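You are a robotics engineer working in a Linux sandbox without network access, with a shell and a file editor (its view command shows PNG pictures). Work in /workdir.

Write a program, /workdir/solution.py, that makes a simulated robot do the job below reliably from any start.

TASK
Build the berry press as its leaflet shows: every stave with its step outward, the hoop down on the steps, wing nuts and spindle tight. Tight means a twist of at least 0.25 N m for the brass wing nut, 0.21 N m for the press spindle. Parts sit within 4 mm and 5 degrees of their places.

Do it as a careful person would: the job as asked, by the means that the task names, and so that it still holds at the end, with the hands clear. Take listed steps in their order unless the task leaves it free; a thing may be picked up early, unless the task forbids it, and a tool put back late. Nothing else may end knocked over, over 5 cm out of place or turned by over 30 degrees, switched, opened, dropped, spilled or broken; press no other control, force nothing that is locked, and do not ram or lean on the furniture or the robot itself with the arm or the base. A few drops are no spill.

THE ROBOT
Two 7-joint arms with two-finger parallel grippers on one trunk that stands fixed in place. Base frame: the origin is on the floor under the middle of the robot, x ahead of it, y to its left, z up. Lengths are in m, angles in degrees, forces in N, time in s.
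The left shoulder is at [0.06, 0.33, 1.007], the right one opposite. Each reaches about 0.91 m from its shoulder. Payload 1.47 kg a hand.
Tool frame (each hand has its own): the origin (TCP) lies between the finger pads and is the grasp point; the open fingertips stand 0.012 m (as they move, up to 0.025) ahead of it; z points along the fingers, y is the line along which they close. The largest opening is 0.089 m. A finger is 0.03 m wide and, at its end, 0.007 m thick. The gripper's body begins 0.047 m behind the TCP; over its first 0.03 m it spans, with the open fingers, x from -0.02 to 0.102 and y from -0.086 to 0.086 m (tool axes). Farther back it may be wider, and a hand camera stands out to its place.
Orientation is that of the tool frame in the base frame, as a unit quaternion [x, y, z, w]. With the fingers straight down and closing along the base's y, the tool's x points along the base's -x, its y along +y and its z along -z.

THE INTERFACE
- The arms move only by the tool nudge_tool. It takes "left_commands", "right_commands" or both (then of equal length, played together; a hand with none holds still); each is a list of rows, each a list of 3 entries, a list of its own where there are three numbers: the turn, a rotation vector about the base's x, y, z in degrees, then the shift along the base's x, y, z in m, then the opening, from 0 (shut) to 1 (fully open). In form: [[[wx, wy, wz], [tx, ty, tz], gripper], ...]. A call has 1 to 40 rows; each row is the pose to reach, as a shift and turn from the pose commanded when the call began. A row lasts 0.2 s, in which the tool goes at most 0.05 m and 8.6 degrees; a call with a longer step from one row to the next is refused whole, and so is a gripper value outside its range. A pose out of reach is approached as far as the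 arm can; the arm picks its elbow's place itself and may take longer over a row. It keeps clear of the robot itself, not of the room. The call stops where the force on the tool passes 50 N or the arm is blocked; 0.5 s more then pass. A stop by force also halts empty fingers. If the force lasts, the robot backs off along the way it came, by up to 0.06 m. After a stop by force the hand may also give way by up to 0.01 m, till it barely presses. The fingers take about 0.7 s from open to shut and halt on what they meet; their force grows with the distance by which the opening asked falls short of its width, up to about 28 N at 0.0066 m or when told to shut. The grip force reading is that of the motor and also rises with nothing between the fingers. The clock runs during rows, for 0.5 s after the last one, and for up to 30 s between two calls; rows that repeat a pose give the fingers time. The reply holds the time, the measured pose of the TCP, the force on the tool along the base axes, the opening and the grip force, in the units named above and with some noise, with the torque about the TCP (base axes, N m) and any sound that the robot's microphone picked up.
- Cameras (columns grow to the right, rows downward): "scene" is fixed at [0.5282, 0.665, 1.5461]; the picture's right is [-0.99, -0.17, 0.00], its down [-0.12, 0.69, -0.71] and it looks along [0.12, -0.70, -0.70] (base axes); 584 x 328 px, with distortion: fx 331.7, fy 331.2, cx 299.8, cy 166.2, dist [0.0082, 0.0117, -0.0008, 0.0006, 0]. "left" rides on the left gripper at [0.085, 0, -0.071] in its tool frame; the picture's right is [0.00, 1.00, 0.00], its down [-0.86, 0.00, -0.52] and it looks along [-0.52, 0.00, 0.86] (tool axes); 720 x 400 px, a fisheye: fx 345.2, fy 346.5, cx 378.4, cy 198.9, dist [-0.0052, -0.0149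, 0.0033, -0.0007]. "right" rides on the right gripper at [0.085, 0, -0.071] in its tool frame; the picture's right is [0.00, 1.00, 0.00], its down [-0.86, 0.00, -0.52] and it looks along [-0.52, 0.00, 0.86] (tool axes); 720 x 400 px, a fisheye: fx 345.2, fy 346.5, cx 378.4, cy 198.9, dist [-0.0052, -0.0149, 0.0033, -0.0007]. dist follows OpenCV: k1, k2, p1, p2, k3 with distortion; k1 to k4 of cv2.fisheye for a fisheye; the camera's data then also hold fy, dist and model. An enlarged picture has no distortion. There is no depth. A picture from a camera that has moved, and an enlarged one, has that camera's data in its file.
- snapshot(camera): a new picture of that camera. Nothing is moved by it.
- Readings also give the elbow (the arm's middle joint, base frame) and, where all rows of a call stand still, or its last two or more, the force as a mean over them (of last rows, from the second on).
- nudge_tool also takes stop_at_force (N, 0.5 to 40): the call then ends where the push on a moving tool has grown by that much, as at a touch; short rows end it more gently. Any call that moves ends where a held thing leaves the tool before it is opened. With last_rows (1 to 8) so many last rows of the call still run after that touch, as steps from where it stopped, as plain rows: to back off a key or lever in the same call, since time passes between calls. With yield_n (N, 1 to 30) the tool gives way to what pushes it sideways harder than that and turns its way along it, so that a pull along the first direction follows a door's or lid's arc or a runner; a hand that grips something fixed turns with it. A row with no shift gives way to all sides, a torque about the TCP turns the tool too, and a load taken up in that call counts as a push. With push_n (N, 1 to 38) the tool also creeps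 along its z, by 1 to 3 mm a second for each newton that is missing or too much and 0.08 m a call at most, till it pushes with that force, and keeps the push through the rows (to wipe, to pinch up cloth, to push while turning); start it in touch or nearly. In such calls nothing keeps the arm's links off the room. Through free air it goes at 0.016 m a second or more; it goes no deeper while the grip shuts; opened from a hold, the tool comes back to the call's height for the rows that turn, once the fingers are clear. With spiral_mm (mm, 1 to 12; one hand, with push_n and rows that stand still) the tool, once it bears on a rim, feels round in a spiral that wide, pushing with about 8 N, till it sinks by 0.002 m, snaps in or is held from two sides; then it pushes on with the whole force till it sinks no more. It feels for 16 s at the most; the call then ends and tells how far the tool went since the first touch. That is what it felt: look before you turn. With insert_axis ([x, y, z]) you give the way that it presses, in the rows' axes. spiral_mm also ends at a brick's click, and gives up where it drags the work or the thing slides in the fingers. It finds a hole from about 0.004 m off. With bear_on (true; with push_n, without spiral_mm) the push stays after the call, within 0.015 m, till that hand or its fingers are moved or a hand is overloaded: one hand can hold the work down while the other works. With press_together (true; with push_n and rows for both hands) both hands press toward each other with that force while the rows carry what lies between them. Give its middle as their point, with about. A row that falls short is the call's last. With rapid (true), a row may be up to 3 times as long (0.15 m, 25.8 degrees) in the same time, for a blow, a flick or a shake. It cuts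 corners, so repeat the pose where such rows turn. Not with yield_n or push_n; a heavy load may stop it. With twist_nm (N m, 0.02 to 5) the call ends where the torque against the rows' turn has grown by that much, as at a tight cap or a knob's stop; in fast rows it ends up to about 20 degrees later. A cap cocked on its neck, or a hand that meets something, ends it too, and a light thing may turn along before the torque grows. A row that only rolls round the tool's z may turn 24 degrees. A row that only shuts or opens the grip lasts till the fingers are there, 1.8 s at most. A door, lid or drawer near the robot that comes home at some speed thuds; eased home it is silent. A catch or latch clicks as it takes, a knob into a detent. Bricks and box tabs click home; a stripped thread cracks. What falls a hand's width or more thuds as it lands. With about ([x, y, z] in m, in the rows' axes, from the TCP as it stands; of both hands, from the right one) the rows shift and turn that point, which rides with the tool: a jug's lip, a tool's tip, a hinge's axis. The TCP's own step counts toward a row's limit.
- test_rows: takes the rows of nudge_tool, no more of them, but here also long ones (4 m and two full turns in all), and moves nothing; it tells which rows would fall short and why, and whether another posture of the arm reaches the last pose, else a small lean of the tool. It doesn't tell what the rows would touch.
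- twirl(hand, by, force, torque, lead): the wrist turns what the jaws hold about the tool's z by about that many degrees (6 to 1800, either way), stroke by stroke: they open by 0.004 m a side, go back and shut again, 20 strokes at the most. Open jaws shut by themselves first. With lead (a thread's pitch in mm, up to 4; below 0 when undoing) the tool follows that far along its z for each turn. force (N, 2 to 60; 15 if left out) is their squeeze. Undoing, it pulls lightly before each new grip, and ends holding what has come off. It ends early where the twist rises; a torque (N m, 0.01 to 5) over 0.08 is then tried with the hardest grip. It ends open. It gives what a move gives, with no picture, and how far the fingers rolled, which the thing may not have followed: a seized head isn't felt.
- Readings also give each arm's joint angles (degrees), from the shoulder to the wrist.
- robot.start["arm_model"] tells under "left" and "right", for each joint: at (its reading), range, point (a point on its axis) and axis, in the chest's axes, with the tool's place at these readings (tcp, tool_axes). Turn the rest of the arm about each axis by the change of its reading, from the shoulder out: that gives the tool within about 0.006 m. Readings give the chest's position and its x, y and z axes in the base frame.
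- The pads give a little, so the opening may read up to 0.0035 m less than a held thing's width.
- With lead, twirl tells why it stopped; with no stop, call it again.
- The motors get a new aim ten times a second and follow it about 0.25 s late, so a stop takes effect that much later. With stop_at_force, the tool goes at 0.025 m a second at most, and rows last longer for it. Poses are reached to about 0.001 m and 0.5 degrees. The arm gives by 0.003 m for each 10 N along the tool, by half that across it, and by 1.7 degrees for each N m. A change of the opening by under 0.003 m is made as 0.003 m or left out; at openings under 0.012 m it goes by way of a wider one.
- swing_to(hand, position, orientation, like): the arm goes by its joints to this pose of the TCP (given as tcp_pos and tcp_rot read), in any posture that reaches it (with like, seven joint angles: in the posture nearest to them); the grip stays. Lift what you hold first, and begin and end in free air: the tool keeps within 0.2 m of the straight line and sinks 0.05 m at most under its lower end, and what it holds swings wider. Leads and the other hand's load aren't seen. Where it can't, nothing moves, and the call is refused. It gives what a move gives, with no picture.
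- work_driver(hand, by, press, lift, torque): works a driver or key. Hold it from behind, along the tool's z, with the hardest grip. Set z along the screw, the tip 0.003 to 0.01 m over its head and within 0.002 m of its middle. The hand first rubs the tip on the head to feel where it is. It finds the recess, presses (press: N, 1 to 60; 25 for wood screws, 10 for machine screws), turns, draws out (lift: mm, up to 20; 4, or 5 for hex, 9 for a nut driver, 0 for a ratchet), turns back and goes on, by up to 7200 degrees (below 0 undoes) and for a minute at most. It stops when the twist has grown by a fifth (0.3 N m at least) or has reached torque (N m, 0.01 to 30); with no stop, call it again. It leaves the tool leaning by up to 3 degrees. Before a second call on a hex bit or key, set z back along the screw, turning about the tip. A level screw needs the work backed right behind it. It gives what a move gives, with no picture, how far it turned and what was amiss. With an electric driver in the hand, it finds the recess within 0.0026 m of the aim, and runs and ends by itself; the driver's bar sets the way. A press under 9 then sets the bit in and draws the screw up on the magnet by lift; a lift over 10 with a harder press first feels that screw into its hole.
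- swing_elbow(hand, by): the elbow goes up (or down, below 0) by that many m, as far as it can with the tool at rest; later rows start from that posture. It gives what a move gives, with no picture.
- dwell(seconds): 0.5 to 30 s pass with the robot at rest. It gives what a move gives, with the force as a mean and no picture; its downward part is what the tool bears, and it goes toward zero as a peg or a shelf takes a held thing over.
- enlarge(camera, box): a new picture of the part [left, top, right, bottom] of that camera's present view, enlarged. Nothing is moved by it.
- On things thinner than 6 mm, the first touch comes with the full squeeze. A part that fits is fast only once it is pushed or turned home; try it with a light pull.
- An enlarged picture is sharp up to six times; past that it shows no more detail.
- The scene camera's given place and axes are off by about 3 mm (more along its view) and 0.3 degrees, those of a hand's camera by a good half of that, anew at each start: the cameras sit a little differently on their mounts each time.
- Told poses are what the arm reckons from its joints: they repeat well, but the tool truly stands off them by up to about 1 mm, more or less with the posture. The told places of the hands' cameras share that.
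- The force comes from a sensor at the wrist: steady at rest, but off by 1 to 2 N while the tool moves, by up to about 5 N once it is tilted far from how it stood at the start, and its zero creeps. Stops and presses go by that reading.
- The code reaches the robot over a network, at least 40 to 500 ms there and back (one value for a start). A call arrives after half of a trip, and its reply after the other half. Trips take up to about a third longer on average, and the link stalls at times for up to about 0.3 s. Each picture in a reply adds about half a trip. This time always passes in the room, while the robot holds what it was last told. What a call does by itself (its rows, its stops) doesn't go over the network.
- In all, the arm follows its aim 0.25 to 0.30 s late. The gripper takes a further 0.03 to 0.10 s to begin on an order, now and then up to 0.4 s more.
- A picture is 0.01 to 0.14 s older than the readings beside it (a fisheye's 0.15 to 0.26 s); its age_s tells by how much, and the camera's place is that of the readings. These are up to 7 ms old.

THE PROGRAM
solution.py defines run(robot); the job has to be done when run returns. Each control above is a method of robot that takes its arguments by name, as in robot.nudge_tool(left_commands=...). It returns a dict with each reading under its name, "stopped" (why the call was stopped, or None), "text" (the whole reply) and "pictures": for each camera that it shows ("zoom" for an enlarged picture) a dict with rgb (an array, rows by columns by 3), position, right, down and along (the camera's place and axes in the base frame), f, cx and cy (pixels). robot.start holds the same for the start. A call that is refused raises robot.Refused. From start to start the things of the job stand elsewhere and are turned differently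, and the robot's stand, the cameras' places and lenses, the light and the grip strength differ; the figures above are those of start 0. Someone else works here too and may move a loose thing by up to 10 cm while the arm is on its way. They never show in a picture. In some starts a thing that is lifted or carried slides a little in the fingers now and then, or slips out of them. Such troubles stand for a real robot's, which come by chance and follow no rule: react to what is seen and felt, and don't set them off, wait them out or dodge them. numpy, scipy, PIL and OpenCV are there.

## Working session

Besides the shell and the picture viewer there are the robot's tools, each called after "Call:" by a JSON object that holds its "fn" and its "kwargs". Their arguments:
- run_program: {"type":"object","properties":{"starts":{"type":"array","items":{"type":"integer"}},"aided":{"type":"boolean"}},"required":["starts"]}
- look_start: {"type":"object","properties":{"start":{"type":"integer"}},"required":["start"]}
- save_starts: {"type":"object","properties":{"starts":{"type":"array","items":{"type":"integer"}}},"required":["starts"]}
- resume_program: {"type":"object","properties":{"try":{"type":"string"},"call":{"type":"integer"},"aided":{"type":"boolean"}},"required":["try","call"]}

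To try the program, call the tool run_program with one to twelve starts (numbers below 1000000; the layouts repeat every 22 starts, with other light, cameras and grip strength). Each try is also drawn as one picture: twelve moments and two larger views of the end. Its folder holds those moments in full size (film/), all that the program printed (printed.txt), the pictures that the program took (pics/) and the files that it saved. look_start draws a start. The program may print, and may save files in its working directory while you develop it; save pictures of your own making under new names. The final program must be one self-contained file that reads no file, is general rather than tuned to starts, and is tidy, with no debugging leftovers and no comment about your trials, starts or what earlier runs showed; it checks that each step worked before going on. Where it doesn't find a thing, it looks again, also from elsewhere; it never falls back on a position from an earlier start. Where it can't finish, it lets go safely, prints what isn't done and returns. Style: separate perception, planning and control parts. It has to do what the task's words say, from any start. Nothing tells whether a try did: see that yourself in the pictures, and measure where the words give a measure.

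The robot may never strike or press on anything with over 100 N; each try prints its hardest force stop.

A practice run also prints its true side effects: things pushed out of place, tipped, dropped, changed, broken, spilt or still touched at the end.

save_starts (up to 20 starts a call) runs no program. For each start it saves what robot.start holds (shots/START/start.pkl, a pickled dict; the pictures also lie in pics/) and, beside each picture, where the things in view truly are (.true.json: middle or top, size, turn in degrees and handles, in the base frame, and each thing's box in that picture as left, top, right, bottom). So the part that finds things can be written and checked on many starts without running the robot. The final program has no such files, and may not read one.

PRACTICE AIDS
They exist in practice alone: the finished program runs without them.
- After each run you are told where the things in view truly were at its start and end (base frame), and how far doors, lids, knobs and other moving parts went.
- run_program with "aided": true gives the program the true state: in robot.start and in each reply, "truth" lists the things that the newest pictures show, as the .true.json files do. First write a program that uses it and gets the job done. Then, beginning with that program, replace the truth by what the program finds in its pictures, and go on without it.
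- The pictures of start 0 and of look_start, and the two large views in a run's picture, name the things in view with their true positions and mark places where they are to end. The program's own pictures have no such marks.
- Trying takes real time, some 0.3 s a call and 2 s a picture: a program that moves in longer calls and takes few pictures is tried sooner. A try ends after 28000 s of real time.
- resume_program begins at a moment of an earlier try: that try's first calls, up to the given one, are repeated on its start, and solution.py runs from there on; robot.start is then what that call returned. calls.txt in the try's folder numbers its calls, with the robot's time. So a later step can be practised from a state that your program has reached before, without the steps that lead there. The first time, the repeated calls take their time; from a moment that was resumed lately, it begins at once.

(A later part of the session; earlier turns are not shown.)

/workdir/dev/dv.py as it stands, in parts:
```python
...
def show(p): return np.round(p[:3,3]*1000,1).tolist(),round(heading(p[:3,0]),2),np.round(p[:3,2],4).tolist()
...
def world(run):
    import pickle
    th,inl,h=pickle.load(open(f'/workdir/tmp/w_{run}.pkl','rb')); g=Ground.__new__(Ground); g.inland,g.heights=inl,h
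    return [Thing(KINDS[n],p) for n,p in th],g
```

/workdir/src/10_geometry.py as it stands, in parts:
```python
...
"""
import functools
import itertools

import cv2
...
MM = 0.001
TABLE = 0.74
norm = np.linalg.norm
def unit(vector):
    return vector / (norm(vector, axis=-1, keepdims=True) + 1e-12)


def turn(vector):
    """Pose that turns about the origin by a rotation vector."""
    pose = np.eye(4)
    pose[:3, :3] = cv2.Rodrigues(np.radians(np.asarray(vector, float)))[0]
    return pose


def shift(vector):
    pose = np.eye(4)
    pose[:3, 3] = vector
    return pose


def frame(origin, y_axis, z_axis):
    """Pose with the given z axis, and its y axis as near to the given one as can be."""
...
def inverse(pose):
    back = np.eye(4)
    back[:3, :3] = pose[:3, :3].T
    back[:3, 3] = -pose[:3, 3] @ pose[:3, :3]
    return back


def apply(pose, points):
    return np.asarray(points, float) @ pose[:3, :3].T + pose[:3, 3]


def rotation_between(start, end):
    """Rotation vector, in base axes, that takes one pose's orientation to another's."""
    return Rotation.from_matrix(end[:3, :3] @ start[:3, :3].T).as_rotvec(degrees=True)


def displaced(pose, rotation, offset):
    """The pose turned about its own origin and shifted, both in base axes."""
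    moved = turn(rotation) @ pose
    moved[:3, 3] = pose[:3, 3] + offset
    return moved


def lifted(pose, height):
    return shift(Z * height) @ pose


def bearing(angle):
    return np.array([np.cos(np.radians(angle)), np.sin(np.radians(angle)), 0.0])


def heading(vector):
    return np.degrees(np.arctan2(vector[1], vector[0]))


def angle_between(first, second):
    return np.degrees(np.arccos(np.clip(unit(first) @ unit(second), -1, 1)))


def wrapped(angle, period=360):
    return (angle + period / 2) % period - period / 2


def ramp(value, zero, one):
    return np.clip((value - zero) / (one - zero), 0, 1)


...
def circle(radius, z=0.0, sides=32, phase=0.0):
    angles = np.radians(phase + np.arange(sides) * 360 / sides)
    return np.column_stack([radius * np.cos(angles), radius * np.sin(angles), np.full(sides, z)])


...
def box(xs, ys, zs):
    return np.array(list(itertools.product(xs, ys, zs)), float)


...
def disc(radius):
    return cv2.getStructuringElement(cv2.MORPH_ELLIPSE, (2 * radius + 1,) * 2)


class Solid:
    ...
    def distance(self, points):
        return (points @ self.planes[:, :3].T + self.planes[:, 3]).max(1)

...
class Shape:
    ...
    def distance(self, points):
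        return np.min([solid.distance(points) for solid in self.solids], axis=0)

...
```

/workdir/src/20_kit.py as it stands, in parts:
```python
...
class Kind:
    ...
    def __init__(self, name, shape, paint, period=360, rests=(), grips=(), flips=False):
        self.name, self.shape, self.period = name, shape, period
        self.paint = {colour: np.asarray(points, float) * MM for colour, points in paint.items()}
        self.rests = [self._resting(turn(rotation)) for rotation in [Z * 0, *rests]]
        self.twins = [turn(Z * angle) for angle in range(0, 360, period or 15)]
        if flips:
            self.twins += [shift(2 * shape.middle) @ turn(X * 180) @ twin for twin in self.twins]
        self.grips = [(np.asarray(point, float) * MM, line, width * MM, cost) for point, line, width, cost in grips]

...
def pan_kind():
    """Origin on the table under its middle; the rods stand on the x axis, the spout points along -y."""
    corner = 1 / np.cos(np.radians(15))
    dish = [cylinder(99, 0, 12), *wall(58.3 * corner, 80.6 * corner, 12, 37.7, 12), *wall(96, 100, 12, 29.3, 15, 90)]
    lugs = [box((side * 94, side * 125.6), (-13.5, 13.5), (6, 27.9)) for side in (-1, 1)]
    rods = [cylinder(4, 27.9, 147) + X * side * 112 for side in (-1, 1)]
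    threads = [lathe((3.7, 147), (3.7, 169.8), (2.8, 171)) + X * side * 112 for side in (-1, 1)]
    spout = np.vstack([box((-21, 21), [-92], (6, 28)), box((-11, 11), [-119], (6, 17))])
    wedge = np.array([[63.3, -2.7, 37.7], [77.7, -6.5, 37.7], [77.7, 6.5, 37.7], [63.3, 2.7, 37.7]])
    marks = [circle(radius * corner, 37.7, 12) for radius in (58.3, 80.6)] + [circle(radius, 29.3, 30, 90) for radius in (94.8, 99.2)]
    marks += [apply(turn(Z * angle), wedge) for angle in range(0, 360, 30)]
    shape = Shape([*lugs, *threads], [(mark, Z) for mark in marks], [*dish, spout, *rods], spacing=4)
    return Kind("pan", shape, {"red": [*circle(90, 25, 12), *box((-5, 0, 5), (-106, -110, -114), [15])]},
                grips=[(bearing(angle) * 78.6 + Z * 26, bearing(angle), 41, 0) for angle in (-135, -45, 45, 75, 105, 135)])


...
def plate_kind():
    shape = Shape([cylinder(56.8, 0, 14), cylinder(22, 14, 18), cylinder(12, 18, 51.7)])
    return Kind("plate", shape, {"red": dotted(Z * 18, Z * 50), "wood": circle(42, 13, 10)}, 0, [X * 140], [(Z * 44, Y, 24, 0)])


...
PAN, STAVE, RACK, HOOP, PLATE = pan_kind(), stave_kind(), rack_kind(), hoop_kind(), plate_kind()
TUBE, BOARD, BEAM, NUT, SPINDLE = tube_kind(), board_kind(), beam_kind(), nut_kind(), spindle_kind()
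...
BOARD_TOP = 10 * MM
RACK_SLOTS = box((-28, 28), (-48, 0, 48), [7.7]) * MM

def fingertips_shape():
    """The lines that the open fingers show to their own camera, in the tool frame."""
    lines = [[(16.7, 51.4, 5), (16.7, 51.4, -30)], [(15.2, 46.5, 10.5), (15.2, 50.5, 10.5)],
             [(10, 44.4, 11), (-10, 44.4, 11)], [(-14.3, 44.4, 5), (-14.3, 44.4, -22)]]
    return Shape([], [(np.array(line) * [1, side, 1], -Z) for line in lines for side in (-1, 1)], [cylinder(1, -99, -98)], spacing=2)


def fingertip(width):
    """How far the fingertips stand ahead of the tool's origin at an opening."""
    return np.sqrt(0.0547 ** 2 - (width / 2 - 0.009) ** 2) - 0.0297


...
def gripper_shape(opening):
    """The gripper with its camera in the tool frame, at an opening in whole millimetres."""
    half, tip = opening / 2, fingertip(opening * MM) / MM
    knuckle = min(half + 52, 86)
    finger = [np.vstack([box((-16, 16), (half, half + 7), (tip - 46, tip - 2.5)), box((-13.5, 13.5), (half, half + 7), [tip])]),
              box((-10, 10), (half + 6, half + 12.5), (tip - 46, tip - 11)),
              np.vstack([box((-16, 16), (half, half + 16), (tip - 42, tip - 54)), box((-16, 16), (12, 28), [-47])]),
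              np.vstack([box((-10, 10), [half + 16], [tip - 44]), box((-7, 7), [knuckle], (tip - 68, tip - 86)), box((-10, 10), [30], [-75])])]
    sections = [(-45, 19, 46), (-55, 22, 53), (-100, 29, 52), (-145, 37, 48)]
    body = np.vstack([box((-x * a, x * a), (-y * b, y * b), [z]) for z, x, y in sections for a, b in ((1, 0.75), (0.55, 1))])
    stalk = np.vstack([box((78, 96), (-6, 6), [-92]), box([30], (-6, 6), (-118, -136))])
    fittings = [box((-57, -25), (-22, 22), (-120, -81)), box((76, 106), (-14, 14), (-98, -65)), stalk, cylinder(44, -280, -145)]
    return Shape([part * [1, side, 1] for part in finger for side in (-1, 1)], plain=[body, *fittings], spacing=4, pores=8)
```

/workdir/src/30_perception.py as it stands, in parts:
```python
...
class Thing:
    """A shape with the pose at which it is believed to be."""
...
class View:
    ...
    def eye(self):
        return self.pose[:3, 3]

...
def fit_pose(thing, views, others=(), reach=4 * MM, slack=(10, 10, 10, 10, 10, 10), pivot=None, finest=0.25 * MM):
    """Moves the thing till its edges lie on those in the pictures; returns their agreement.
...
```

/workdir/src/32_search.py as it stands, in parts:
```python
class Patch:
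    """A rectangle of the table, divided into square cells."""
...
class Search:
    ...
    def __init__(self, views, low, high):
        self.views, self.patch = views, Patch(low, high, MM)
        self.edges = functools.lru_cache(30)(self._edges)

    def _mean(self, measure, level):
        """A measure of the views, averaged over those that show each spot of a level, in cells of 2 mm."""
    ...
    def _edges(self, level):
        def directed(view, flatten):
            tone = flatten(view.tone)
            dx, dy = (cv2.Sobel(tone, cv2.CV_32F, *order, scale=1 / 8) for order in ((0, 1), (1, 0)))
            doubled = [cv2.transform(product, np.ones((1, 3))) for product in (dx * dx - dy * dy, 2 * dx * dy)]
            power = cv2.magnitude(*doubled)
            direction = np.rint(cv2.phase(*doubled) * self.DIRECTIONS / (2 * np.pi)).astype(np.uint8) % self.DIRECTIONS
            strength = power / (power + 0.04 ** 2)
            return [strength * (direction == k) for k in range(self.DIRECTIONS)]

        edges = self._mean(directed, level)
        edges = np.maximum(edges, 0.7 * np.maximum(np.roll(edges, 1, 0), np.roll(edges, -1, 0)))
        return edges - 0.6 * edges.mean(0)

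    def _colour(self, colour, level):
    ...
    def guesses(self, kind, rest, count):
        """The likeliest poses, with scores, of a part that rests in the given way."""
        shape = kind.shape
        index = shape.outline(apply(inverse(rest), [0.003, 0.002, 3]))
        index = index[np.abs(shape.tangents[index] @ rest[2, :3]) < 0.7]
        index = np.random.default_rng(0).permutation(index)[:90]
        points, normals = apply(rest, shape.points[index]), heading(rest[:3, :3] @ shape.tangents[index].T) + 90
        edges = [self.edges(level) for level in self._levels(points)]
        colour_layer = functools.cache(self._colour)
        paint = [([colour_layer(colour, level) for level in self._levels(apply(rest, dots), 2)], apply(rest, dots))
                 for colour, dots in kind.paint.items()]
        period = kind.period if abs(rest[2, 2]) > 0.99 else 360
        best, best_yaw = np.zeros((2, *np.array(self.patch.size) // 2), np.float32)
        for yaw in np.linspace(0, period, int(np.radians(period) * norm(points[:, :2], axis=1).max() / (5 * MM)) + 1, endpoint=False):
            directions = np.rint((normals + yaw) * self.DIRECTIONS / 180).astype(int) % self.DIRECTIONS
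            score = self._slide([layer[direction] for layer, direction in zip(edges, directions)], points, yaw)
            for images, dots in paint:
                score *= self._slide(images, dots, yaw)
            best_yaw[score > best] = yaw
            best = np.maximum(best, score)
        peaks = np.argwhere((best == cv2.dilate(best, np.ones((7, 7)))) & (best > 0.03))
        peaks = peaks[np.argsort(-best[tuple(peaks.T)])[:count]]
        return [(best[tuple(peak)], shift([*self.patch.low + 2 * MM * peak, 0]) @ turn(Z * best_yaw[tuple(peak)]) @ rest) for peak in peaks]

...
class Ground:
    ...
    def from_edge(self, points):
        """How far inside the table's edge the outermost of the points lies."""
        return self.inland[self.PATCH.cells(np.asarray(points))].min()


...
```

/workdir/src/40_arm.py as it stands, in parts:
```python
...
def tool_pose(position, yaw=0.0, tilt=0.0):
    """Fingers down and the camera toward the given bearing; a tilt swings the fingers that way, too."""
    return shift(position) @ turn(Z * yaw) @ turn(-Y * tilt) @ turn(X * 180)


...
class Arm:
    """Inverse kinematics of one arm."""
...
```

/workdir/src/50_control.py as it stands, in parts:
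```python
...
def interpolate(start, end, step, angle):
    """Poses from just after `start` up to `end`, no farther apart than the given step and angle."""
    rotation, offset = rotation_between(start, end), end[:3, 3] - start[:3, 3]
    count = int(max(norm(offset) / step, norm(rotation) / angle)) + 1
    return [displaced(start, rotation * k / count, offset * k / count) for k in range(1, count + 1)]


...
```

View /workdir/tmp/m.png

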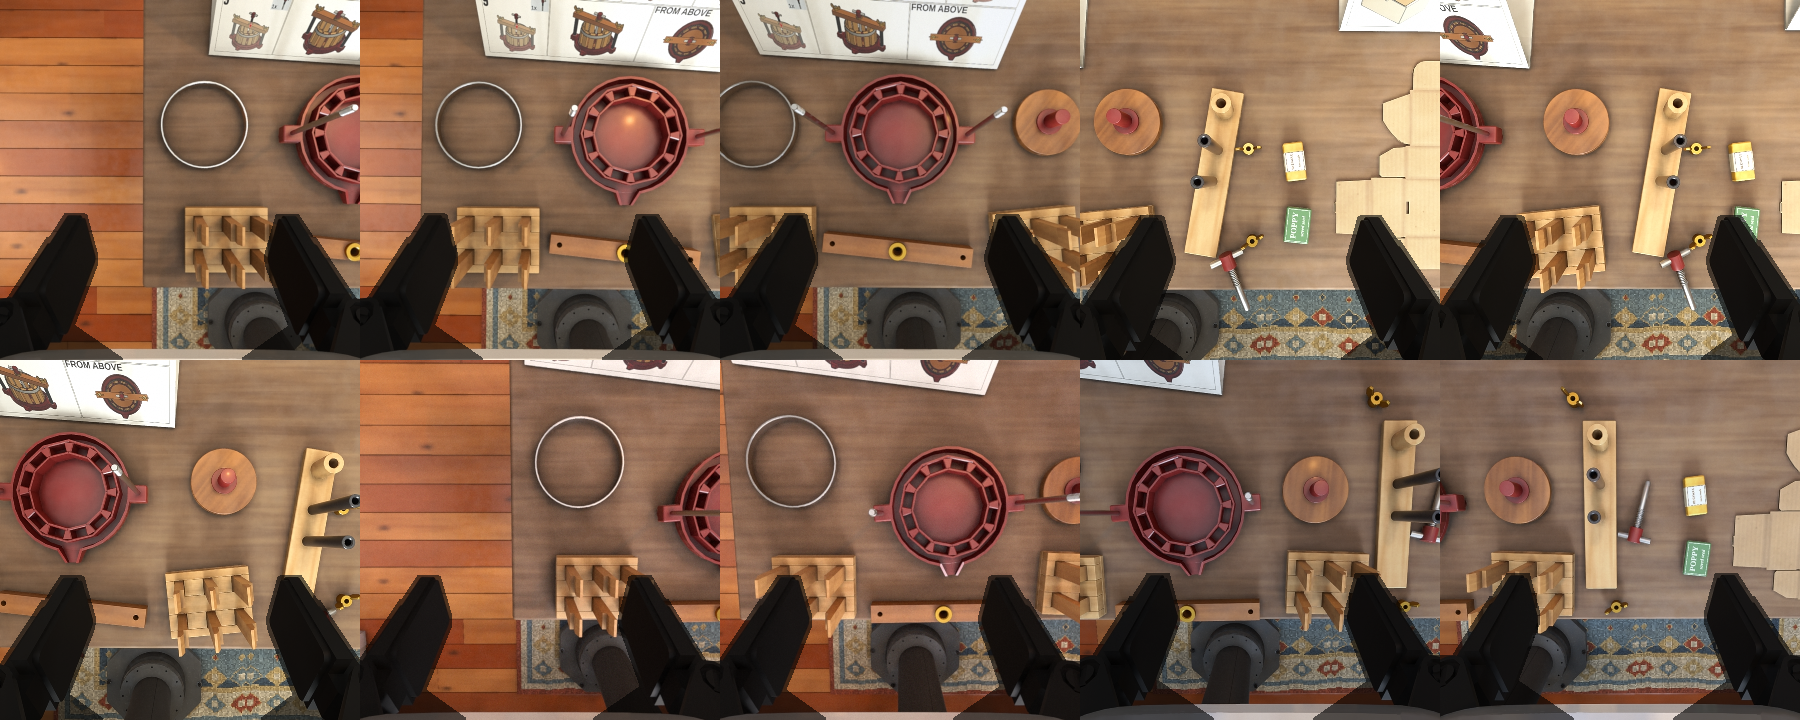

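```bash
cd /workdir; python - <<'E'
s=open('src/32_search.py').read()
s=s.replace("        self.edges = functools.lru_cache(30)(self._edges)\n","        self.layers = {}\n")
s=s.replace("""        edges = self._mean(directed, level)
        edges = np.maximum(edges, 0.7 * np.maximum(np.roll(edges, 1, 0), np.roll(edges, -1, 0)))
        return edges - 0.6 * edges.mean(0)
""","""        if level not in self.layers:
            if len(self.layers) > 20:
                self.layers.pop(max(self.layers))
            edges = self._mean(directed, level)
            edges = np.maximum(edges, 0.7 * np.maximum(np.roll(edges, 1, 0), np.roll(edges, -1, 0)))
            self.layers[level] = edges - 0.6 * edges.mean(0)
        return self.layers[level]
""")
s=s.replace("edges = [self.edges(level)","edges = [self._edges(level)")
open('src/32_search.py','w').write(s)

s=open('src/10_geometry.py').read()
s=s.replace("import functools\nimport itertools\n","import collections\nimport copy\nimport functools\nimport itertools\n")
s=s.replace('''def lifted(pose, height):''','''def interpolate(start, end, step, angle=7.5):
    """Poses from just after `start` up to `end`, no farther apart than the given step and angle."""
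    rotation, offset = rotation_between(start, end), end[:3, 3] - start[:3, 3]
    count = int(max(norm(offset) / step, norm(rotation) / angle)) + 1
    return [displaced(start, rotation * k / count, offset * k / count) for k in range(1, count + 1)]


def apart(first, second):
    return norm(first[:3, 3] - second[:3, 3])


def lifted(pose, height):''')
open('src/10_geometry.py','w').write(s)

s=open('src/20_kit.py').read()
s=s.replace("bearing(angle) * 78.6 + Z * 26, bearing(angle), 41, 0)","bearing(angle) * 79 + Z * 26, bearing(angle), 41.5, 0)")
s=s.replace("range(0, 360, period or 15)","range(0, 360, period or 30)")
s=s.replace("[(Z * 44, Y, 24, 0)]","[(Z * 47, Y, 24, 0)]")
s=s.replace("spacing=4, pores=8)","spacing=4, pores=5)")
open('src/20_kit.py','w').write(s)

s=open('src/30_perception.py').read()
s=s.rstrip()+'''


def camera_mount(views):
    """The correction to the told pose of a hand's camera, from where the open fingers show in its views."""
    told = inverse(views[0].fingers[0].pose) @ views[0].told
    views = [copy.copy(view) for view in views]
    for view in views:
        view.pose, view.fingers = told, []
    tips = Thing(None, np.eye(4), fingertips_shape())
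    fit_pose(tips, views, reach=6 * MM, slack=(5, 5, 5, 0.05, 0.05, 0.05), finest=0.15 * MM)
    return inverse(tips.pose @ told) @ told


'''
open('src/30_perception.py','w').write(s)
s=open('src/32_search.py').read()
open('src/32_search.py','w').write(s.lstrip('\n'))
E
cat > src/42_planner.py <<'E'
class Relief:
    """The heights of everything on the table, grown by a series of margins (in millimetres)."""

    PATCH = Patch((0.3, -0.75), (1.1, 0.65), MM)
    MARGINS = (0, 1, 2, 3, 5, 8, 12, 20)

    def __init__(self, ground, things):
        self.ground = ground
        heights = cv2.resize(ground.heights.astype(np.float32), self.PATCH.size[::-1], interpolation=cv2.INTER_NEAREST)
        for thing in things:
            points = apply(thing.pose, thing.shape.skin)
            np.maximum.at(heights, self.PATCH.cells(points), points[:, 2].astype(np.float32))
        self.levels = {}
        for less, margin in zip(self.MARGINS, self.MARGINS[1:]):
            heights = cv2.dilate(heights, disc(margin - less))
            self.levels[margin] = heights + MM + (margin - 1) * MM * ramp(heights - TABLE, 0.012, 0.06)

    def rise(self, points, margin):
        """How far the points have to rise to be clear by the margin."""
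        return (self.levels[margin][self.PATCH.cells(points)] - points[:, 2]).max()

    def clearance(self, points):
        """The widest margin by which the points are clear; 0 if they are not."""
        cells, heights = np.ravel_multi_index(self.PATCH.cells(points), self.PATCH.size), points[:, 2]
        for margin in self.MARGINS[:0:-1]:
            within = self.levels[margin].take(cells) > heights
            if not within.any():
                return margin
            cells, heights = cells[within], heights[within]
        return 0


@functools.cache
def hand_points(width, opening):
    """Points on the gripper, in the tool frame, as it goes between two openings."""
    return np.vstack([gripper_shape(round(opening / MM)).skin, gripper_shape(round(width / MM)).points])


def forearm_points(posture):
    """Points under the wrist and the forearm."""
    return np.vstack([circle(0.045, -0.05, 8) + point for point in np.linspace(posture.wrist, posture.elbow, 6)[:4]])


Grasp = collections.namedtuple("Grasp", "tool width opening")
Transfer = collections.namedtuple("Transfer", "cost arm grasp start end")


class GraspPlanner:
    """Chooses the arm and the grasp with which a part gets from where it is to one of the poses where it should be."""

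    DEPTHS = ((9, 0), (14, 0.3), (5, 0.8), (2, 3))
    OFFSETS = ((0, 0), (-5, 0.6), (5, 0.6), (-9, 1.6), (9, 1.6))
    GAPS = ((14, 0), (7, 1.2))
    LEAST_CROWDING = 0.3
    VIEWING = 0.06

    def __init__(self, relief, arms, kind, entry, steepest=100):
        """`entry` is the height from which the part is lowered, `steepest` the tool's greatest tilt as that is done."""
        self.relief, self.arms, self.kind, self.entry, self.steepest = relief, arms, kind, entry, steepest
        choices = itertools.product(self.DEPTHS, self.OFFSETS if steepest > 5 else self.OFFSETS[:1], self.GAPS)
        self.variants = sorted((sum(cost for _, cost in choice), *(size * MM for size, _ in choice)) for choice in choices)

    def best(self, start, ends, shunned=()):
        """The cheapest transfer, or None. Tool poses near the `shunned` ones cost extra."""
        best = Transfer(np.inf, *[None] * 4)
        starts = [start @ twin for twin in self.kind.twins]
        for cost, arm, basis, width, picks, puts in sorted(self._approaches(starts, ends), key=lambda a: a[0] + a[4][0][0] + a[5][0][0]):
            for extra, depth, offset, gap in self.variants:
                spare = best.cost - cost - extra
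                if picks[0][0] + puts[0][0] + 2 * self.LEAST_CROWDING >= spare:
                    break
                grasp = Grasp(basis @ shift([offset, 0, depth - fingertip(width)]), width, width + gap)
                pick_cost, pick = self._roomiest(grasp, picks, spare - puts[0][0], shunned)
                put_cost, put = self._roomiest(grasp, puts, spare - pick_cost, shunned) if pick is not None else (0, None)
                if put is not None and self._sound(arm, grasp, pick, self.VIEWING) and self._sound(arm, grasp, put, self.entry):
                    best = Transfer(cost + extra + pick_cost + put_cost, arm, grasp, pick, put)
        return best if best.arm else None

    def _approaches(self, starts, ends):
        for (point, line, width, cost), sign, angle in itertools.product(self.kind.grips, (1, -1), np.arange(0, 360, 7.5)):
            basis = frame(point, sign * line, apply(turn(line * angle), -Y if abs(line[2]) > 0.9 else -Z))
            upper = [[(angle_between(pose[:3, :3] @ basis[:3, 2], -Z), pose) for pose in poses
                      if -pose[2, :3] @ basis[:3, 2] > np.cos(np.radians(limit)) and abs(pose[2, :3] @ line) < 0.45]
                     for poses, limit in ((starts, 65), (ends, self.steepest))]
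            for arm in self.arms if all(upper) else ():
                picks = self._stances(arm, basis, upper[0], self.VIEWING)
                puts = picks and self._stances(arm, basis, upper[1], self.entry)
                if puts:
                    yield cost, arm, basis, width, picks, puts

    def _stances(self, arm, basis, options, rise):
        """Those of the part's poses at which the arm can hold it this way, with their costs, the cheapest first."""
        stances = []
        for tilt, pose in options:
            tool = pose @ basis @ shift(Z * -0.016)
            low = arm.posture(tool)
            high = low and arm.posture(lifted(tool, rise), low.joints[6])
            if high and self.relief.rise(forearm_points(low), 20) < 0:
                stances.append(((tilt / 40) ** 2 + 0.5 * max(low.strain, high.strain), pose))
        return sorted(stances, key=lambda stance: stance[0])

    def _roomiest(self, grasp, stances, limit, shunned):
        best = None
        for cost, pose in stances:
            if cost + self.LEAST_CROWDING >= limit:
                break
            tool = pose @ grasp.tool
            room = self.relief.clearance(apply(tool, hand_points(grasp.width, grasp.opening)))
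            cost += 6 / room + 2 * sum(apart(tool, other) < 0.03 and norm(tool - other) < 0.3 for other in shunned) if room else np.inf
            if cost < limit:
                limit, best = cost, pose
        return limit, best

    def _sound(self, arm, grasp, pose, rise):
        """Whether the hand can come straight down on the part, and touches it with the pads alone."""
        tool = pose @ grasp.tool
        if not (arm.posture(tool) and arm.posture(lifted(tool, rise))):
            return False
        for opening, height in [(grasp.width + 2 * MM, 0), *((grasp.opening, height) for height in (0, 0.015, 0.03, 0.05))]:
            points = apply(inverse(lifted(tool, height)) @ pose, self.kind.shape.skin)
            if gripper_shape(round(opening / MM)).distance(points[norm(points, axis=1) < 0.15]).min() < 0:
                return False
        return True


def sweep(start, end, laps):
    """Poses from one tool pose to another that swing and roll the tool separately; `laps` adds full rolls."""
    def parts(pose):
        swing = unit(np.cross(-Z, pose[:3, 2])) * angle_between(-Z, pose[:3, 2])
        return np.array([*pose[:3, 3], *swing, heading((turn(-swing) @ pose)[:3, 0])])

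    first, change = parts(start), parts(end) - parts(start)
    change[6] = wrapped(change[6]) + 360 * laps
    count = int(max(norm(change[:3]) / 0.04, norm(change[3:]) / 7)) + 1
    blends = first + np.linspace(0, 1, count + 1)[1:, None] * change
    return [shift(blend[:3]) @ turn(blend[3:6]) @ tool_pose(Z * 0, blend[6]) for blend in blends]


class RoutePlanner:
    """Finds a way for a hand: up, across over everything, and down."""

    def __init__(self, relief, arm, points):
        """`points` lie on the hand and on what it holds, in the tool frame."""
        self.relief, self.arm, self.points = relief, arm, points

    def best(self, start, end, roll):
        """Poses that lead from one tool pose, with the last joint at `roll`, to another; None if there is no way."""
        goal = self.arm.posture(end)
        if goal is None:
            return None
        least = [min(12, self.relief.clearance(apply(pose, self.points))) for pose in (start, end)]
        for inward, rise in itertools.product((0, 0.05, 0.12), np.arange(0, 0.32, 0.02)):
            height = max(start[2, 3], end[2, 3]) + rise
            first, last = (self._within_reach(lifted(pose, height - pose[2, 3]), inward) for pose in (start, end))
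            up, down = interpolate(start, first, 0.02), interpolate(last, end, 0.02)
            for across in sorted((sweep(first, last, laps) for laps in (-1, 0, 1)), key=len)[:2]:
                if self._clear(first, across, 20) and self._clear(start, up, least[0]) and self._clear(last, down, least[1]):
                    if abs(self._final_roll(up + across + down, roll) - goal.joints[6]) < 45:
                        return [first, *across, end]
        return None

    def _within_reach(self, pose, inward):
        toward = unit((self.arm.shoulder + 0.4 * X - pose[:3, 3]) * [1, 1, 0])
        for _ in range(25):
            if self.arm.posture(pose):
                break
            pose = shift(toward * 0.01) @ pose
        return shift(toward * inward) @ pose

    def _clear(self, start, poses, margin):
        steps = (pose for pair in zip([start, *poses], poses) for pose in interpolate(*pair, 0.022, 8))
        return not margin or all(self.relief.rise(apply(pose, self.points), margin) <= 0 for pose in steps)

    def _final_roll(self, poses, roll):
        for pose in poses:
            posture = self.arm.posture(pose, roll)
            if posture is None or self.relief.rise(forearm_points(posture), 12) > 0:
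                return np.inf
            roll = posture.joints[6]
        return roll


def pan_places(pan, relief, arms, staves):
    """Poses to which the pan can be slid so that the hands reach all of it from above, the best first."""
    shoulders = np.array([arm.shoulder[:2] for arm in arms])
    outline = np.vstack([circle(0.1), box((-0.126, 0.126), (-0.014, 0.014), [0])])
    places = []
    for x, y, angle in itertools.product(np.arange(0.56, 0.72, 0.008), np.arange(-0.12, 0.121, 0.012), np.arange(-90, 91, 6)):
        pose = displaced(pan.pose, Z * angle, [x - pan.pose[0, 3], y, 0])
        rods, pockets = (apply(pose, points)[:, None, :2] for points in (RODS, circle(POCKET_RADIUS, 0, 12)))
        beyond = [norm(rods - shoulders[1], axis=2).max() - 0.65, norm(pockets - shoulders, axis=2).min(1).max() - 0.66]
        crowding = sum(ramp(norm(apply(inverse(stave.pose) @ pose, RODS)[:, :2] / [0.055, 0.09], axis=1), 1.1, 0.7).sum() for stave in staves)
        cost = (np.maximum(beyond, 0) ** 2).sum() / 0.03 ** 2 + crowding + (angle / 60) ** 2 + (y / 0.1) ** 2
        if relief.ground.from_edge(apply(pose, outline)) > 0.012:
            places.append((cost, pose))
    skin = pan.shape.skin[pan.shape.skin[:, 2] < 0.03] + 2 * MM * Z
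    for _, pose in sorted(places, key=lambda place: place[0]):
        way = interpolate(pan.pose, pose, 0.012, 5)[::-1]
        if all(relief.rise(apply(step, skin), 12 if step is way[0] else 2) < 0 for step in way):
            yield pose


def resting_places(kind, rest, relief, shelves, near):
    """For each of some free spots, the nearest and roomiest first, the poses in which a part can be left there."""
    spots = [*Patch((0.5, -0.55), (0.88, 0.4), 0.02).points(TABLE).reshape(-1, 3), *shelves]
    skin = kind.shape.skin[::5]
    places = []
    for spot in spots:
        if relief.ground.from_edge(spot) > 0.035:
            poses = [shift(spot - TABLE * Z) @ turn(Z * yaw) @ rest for yaw in range(0, 360, 20)]
            poses = [pose for pose in poses if relief.rise(apply(pose, skin), 12) < (2 * MM if spot[2] == TABLE else 15 * MM)]
            around = max(0, relief.rise(circle(0.03) + spot, 20)) + max(0, relief.rise(circle(0.06, 0.04) + spot, 20))
            if poses:
                places.append((norm((spot - near)[:2]) + around, spot, poses))
    chosen = []
    for _, spot, poses in sorted(places, key=lambda place: place[0]):
        if all(norm(spot - other) > 0.035 for other in chosen):
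            chosen.append(spot)
            yield poses


E
python - <<'E'
s=open('/workdir/src/20_kit.py').read()
s=s.replace("RACK_SLOTS = ","RODS = box((-112, 112), [0], [0]) * MM\nPOCKET_RADIUS = 69.3 * MM\nRACK_SLOTS = ")
open('/workdir/src/20_kit.py','w').write(s)
E
cat > dev/plan.py <<'E'
exec(open('/workdir/dev/dv.py').read())
arms=[Arm('left',[0,0,1.007]),Arm('right',[0,0,1.007])]
def desc(t):
    if t is None: return 'NONE'
    a,b=t.start@t.grasp.tool,t.end@t.grasp.tool
    return '%s%.1f(%d,%d)'%('LR'[t.arm.sign<0],t.cost,angle_between(a[:3,2],-Z)+.5,angle_between(b[:3,2],-Z)+.5)
for f in sorted(glob.glob('/workdir/tmp/w_*pkl'))[int(sys.argv[1])::2]:
    run=f.split('w_')[-1][:-4]
    if len(sys.argv)>2 and sys.argv[2] not in run: continue
    th,g=world(run); t0=time.time(); of=lambda k:[t for t in th if t.kind is k]; pan=of(PAN)[0]; beam=of(BEAM)[0]
    rel=lambda *no:Relief(g,[t for t in th if t not in no]); out=[run]
    r=rel(pan,beam); p=next(pan_places(pan,r,arms,of(STAVE)),None)
    if p is None: print(run,'no pan place'); continue
    t=GraspPlanner(r,arms[1:],PAN,.06).best(pan.pose,[p]); out+=['pan',show(pan.pose)[:2],'->',show(p)[:2],desc(t),'%.0fs'%(time.time()-t0)]; pan.pose=p
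    r=rel(beam); t0=time.time()
    for ends in itertools.islice(resting_places(BEAM,BEAM.rests[0],r,[],np.array([.6,.2,0])),6):
        t=GraspPlanner(r,arms[:1],BEAM,.05).best(beam.pose,ends)
        if t: beam.pose=t.end; break
    out+=['\n  beam',show(beam.pose)[:2],desc(t),'%.0fs'%(time.time()-t0),'\n ']; t0=time.time()
    st=sorted(of(STAVE),key=lambda s:-s.pose[1,3]); seats=[p@turn(Z*(a-90))@shift([0,POCKET_RADIUS,.012]) for a in range(105,105+360,30)]
    lefts=sorted(range(12),key=lambda k:norm(seats[k][:3,3]-arms[0].shoulder)-norm(seats[k][:3,3]-arms[1].shoulder))[:6]
    for k,s in enumerate(seats):
        v=st.pop(0 if k in lefts else -1); t=GraspPlanner(rel(v),arms,STAVE,.04).best(v.pose,[s]); out+=[desc(t)]; v.pose=s
    out+=['%.0fs\n '%(time.time()-t0)]
    for v,loc,e,steep in [(of(HOOP)[0],[0,0,114],12,100),(of(PLATE)[0],[0,0,14],110,100),(of(TUBE)[0],[112,0,28],148,100),(of(TUBE)[1],[-112,0,28],148,100),(beam,[0,0,129],47,100),(of(NUT)[0],[112,0,170],10,2),(of(NUT)[1],[-112,0,170],10,2),(of(SPINDLE)[0],[0,0,190],57,100)]:
        t0=time.time(); s=p@shift(np.array(loc)*MM); ends=[s@tw for tw in v.kind.twins] if v.kind not in(NUT,SPINDLE) else [s@turn(Z*a) for a in range(0,360,20)]
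        t=GraspPlanner(rel(v),arms,v.kind,e*MM,steep).best(v.pose,ends); out+=[v.kind.name,desc(t),'%.0fs'%(time.time()-t0)]; v.pose=lifted(s,-.019 if v.kind in(HOOP,NUT) else 0)
        if v.kind is SPINDLE and t: out+=['w%.0f'%(t.grasp.width/MM)]
    print(*out,flush=True)
E
export OMP_NUM_THREADS=1; (timeout 500 python dev/plan.py 0 > tmp/o0.txt 2>&1 &  timeout 500 python dev/plan.py 1 > tmp/o1.txt 2>&1; wait); cat tmp/o0.txt tmp/o1.txt
```

```text
009_start22 pan ([766.3, -16.2, 740.9], np.float64(-92.67)) -> ([608.0, -40.2, 740.9], np.float64(-50.67)) R7.7(38,38) 24s 
  beam ([566.3, 32.9, 741.0], np.float64(107.1)) NONE 8s 
  L1.1(0,0) L2.1(0,0) L3.5(8,7) L2.3(7,8) L2.4(0,0) R2.2(0,0) R2.0(0,0) R2.4(15,15) R2.6(8,8) R2.0(8,7) R1.9(0,0) L2.6(0,0) 8s
  hoop L3.2(0,0) 1s plate R4.2(0,0) 4s tube R1.6(8,8) 5s tube R1.5(0,0) 6s beam NONE 2s wing nut NONE 0s wing nut NONE 0s spindle R8.1(0,90) 5s w58
009_start24 pan ([746.3, 64.6, 741.7], np.float64(-89.04)) -> ([608.0, 16.6, 741.7], np.float64(-59.04)) R7.2(37,37) 38s 
  beam ([556.6, 84.1, 737.8], np.float64(103.67)) NONE 9s 
  L1.1(0,0) L2.1(0,0) L2.6(8,7) L2.2(7,7) L2.4(0,0) R2.2(0,0) R2.0(0,0) R2.2(7,7) R2.6(8,8) R2.9(0,0) R1.9(0,0) L2.4(0,0) 8s
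  hoop L3.2(0,0) 2s plate R5.0(8,8) 4s tube R1.8(15,15) 5s tube R1.8(15,15) 5s beam NONE 3s wing nut R2.4(0,0) 0s wing nut R5.4(0,0) 0s spindle R5.0(36,53) 2s w58
009_start26 pan ([718.6, 92.7, 739.7], np.float64(-90.32)) -> ([632.0, 56.7, 739.7], np.float64(-54.32)) R7.1(0,0) 29s 
  beam ([546.0, 116.5, 740.0], np.float64(84.87)) NONE 10s 
  L1.1(0,0) L2.1(0,0) L2.6(8,7) L2.2(7,8) L2.4(0,0) R2.2(0,0) R2.2(0,0) R2.3(7,7) R3.5(8,8) NONE L2.3(0,0) L2.4(0,0) 10s
  hoop L3.2(0,0) 1s plate R8.3(15,15) 4s tube R2.2(23,23) 5s tube R1.8(15,15) 4s beam NONE 2s wing nut NONE 0s wing nut NONE 0s spindle R6.2(26,60) 3s w58
009_start28 pan ([741.1, 100.2, 740.6], np.float64(-89.98)) -> ([608.0, 64.2, 740.6], np.float64(-53.98)) R7.2(38,38) 24s 
  beam ([573.0, 89.1, 739.9], np.float64(86.25)) NONE 10s 
  L1.1(0,0) L2.1(0,0) L3.4(7,7) L2.2(8,8) L2.5(0,0) R2.2(0,0) R2.1(0,0) R2.5(15,15) R2.6(7,8) R3.1(0,0) L1.9(0,0) L2.4(0,0) 6s
  hoop L3.2(0,0) 2s plate R5.0(7,8) 3s tube R1.7(7,8) 4s tube R1.8(15,15) 4s beam NONE 3s wing nut R2.8(0,0) 0s wing nut R2.6(0,0) 0s spindle R8.4(25,68) 4s w58
009_start32 pan ([699.3, -3.5, 739.2], np.float64(-85.63)) -> ([608.0, -63.5, 739.2], np.float64(-43.63)) R1.7(0,0) 19s 
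  beam ([514.0, 1.0, 739.5], np.float64(90.77)) NONE 9s 
  NONE L2.1(0,0) L3.5(7,8) L2.3(8,7) R2.3(0,0) R2.2(0,0) R1.7(0,0) R2.4(8,8) NONE NONE L2.8(15,15) R2.7(0,0) 9s
  hoop L3.2(0,0) 1s plate R4.2(0,0) 4s tube R1.6(8,7) 5s tube R1.6(8,7) 5s beam NONE 2s wing nut R2.6(0,0) 0s wing nut NONE 0s spindle R10.5(9,83) 7s w58
010_start33 pan ([761.2, 101.1, 739.6], np.float64(-90.99)) -> ([608.0, 53.1, 739.6], np.float64(-54.99)) R7.2(38,38) 17s 
  beam ([567.8, 84.9, 739.4], np.float64(94.97)) NONE 9s 
  L1.1(0,0) L2.1(0,0) L3.4(7,7) L2.2(7,8) L2.4(0,0) R2.2(0,0) R2.1(0,0) R2.2(8,7) R3.4(8,8) R2.4(0,0) L1.9(0,0) L2.4(0,0) 9s
  hoop L3.2(0,0) 2s plate R4.3(0,0) 4s tube R2.5(7,8) 5s tube R2.2(23,23) 5s beam NONE 2s wing nut R2.5(0,0) 0s wing nut R2.5(0,0) 0s spindle NONE 0s
009_start23 pan ([777.1, -16.3, 740.4], np.float64(-91.19)) -> ([608.0, -16.3, 740.4], np.float64(-67.19)) R2.1(7,7) 14s 
  beam ([591.1, 36.2, 740.2], np.float64(98.64)) NONE 8s 
  L1.1(0,0) L2.1(0,0) L2.7(8,7) L2.2(8,8) L2.4(0,0) R2.3(0,0) R2.2(0,0) R2.2(7,8) R2.6(8,8) R2.0(7,7) R1.7(0,0) L2.8(0,0) 9s
  hoop L3.2(0,0) 2s plate R4.2(0,0) 4s tube R1.6(0,0) 5s tube R1.9(0,0) 5s beam NONE 2s wing nut R2.9(0,0) 0s wing nut R5.4(0,0) 0s spindle NONE 0s
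009_start25 pan ([773.3, 52.1, 741.2], np.float64(-94.42)) -> ([640.0, 16.1, 741.2], np.float64(-58.42)) R7.2(38,38) 22s 
  beam ([546.2, 91.4, 740.8], np.float64(98.67)) NONE 9s 
  L1.1(0,0) L2.1(0,0) L3.5(7,7) L2.2(7,8) L2.3(0,0) R2.2(0,0) R2.2(0,0) R2.2(8,7) R3.4(7,8) R2.3(0,0) R3.2(7,8) L6.5(8,7) 9s
  hoop L3.2(0,0) 2s plate NONE 4s tube R2.0(8,8) 4s tube R2.5(8,8) 5s beam NONE 3s wing nut NONE 0s wing nut R1.8(0,0) 0s spindle NONE 2s
009_start27 pan ([718.2, 97.0, 739.5], np.float64(-93.59)) -> ([632.0, 61.0, 739.5], np.float64(-57.59)) R7.2(38,38) 32s 
  beam ([528.5, 117.5, 737.4], np.float64(91.65)) NONE 9s 
  L1.1(0,0) L2.1(0,0) L2.7(8,8) L2.2(7,7) L2.4(0,0) R2.3(0,0) R2.2(0,0) R2.3(8,8) R3.4(7,7) L2.5(0,0) L2.5(0,0) L2.4(0,0) 8s
  hoop L3.2(0,0) 1s plate R6.9(8,7) 5s tube R2.6(15,15) 4s tube R2.7(15,15) 4s beam NONE 1s wing nut NONE 0s wing nut NONE 0s spindle NONE 7s
009_start30 pan ([747.6, 98.0, 740.3], np.float64(-96.89)) -> ([616.0, 62.0, 740.3], np.float64(-54.89)) R7.4(38,38) 22s 
  beam ([557.7, 90.5, 739.7], np.float64(101.24)) NONE 7s 
  L1.1(0,0) L2.1(0,0) L3.4(8,7) L2.2(8,8) L2.4(0,0) R2.2(0,0) R2.1(0,0) R2.5(15,15) R3.9(7,8) L2.5(0,0) L2.3(0,0) L2.4(0,0) 9s
  hoop L3.1(0,0) 2s plate R4.4(0,0) 4s tube R1.9(15,15) 3s tube R2.4(7,8) 5s beam NONE 2s wing nut R2.5(0,0) 0s wing nut R2.1(0,0) 0s spindle NONE 0s
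010_start29 pan ([748.7, 106.7, 740.5], np.float64(-80.99)) -> ([624.0, 70.7, 740.5], np.float64(-56.99)) R7.2(37,37) 18s 
  beam ([567.0, 117.7, 740.5], np.float64(86.84)) NONE 8s 
  L1.1(0,0) L2.1(0,0) L3.4(7,7) L2.2(8,7) L2.4(0,0) R2.3(0,0) R2.2(0,0) R2.2(8,7) R3.5(7,8) L2.2(7,8) L2.2(0,0) L2.4(0,0) 8s
  hoop L3.2(0,0) 2s plate NONE 3s tube R2.6(15,15) 4s tube R2.7(15,15) 5s beam NONE 2s wing nut NONE 0s wing nut NONE 0s spindle NONE 8s
011_start31 pan ([714.3, 21.4, 740.3], np.float64(-89.38)) -> ([624.0, -26.6, 740.3], np.float64(-59.38)) R1.8(7,7) 20s 
  beam ([541.7, 16.9, 738.8], np.float64(90.81)) NONE 7s 
  L1.2(8,8) L2.0(0,0) L2.7(7,7) L2.2(8,8) L2.3(0,0) R2.2(0,0) R2.0(0,0) R2.2(7,7) R3.4(8,8) R2.2(0,0) R1.8(0,0) L3.5(8,8) 8s
  hoop L3.1(0,0) 2s plate R4.9(7,8) 3s tube R1.8(8,8) 5s tube R1.8(8,7) 5s beam NONE 2s wing nut R3.7(0,0) 0s wing nut R2.6(0,0) 0s spindle NONE 0s
```

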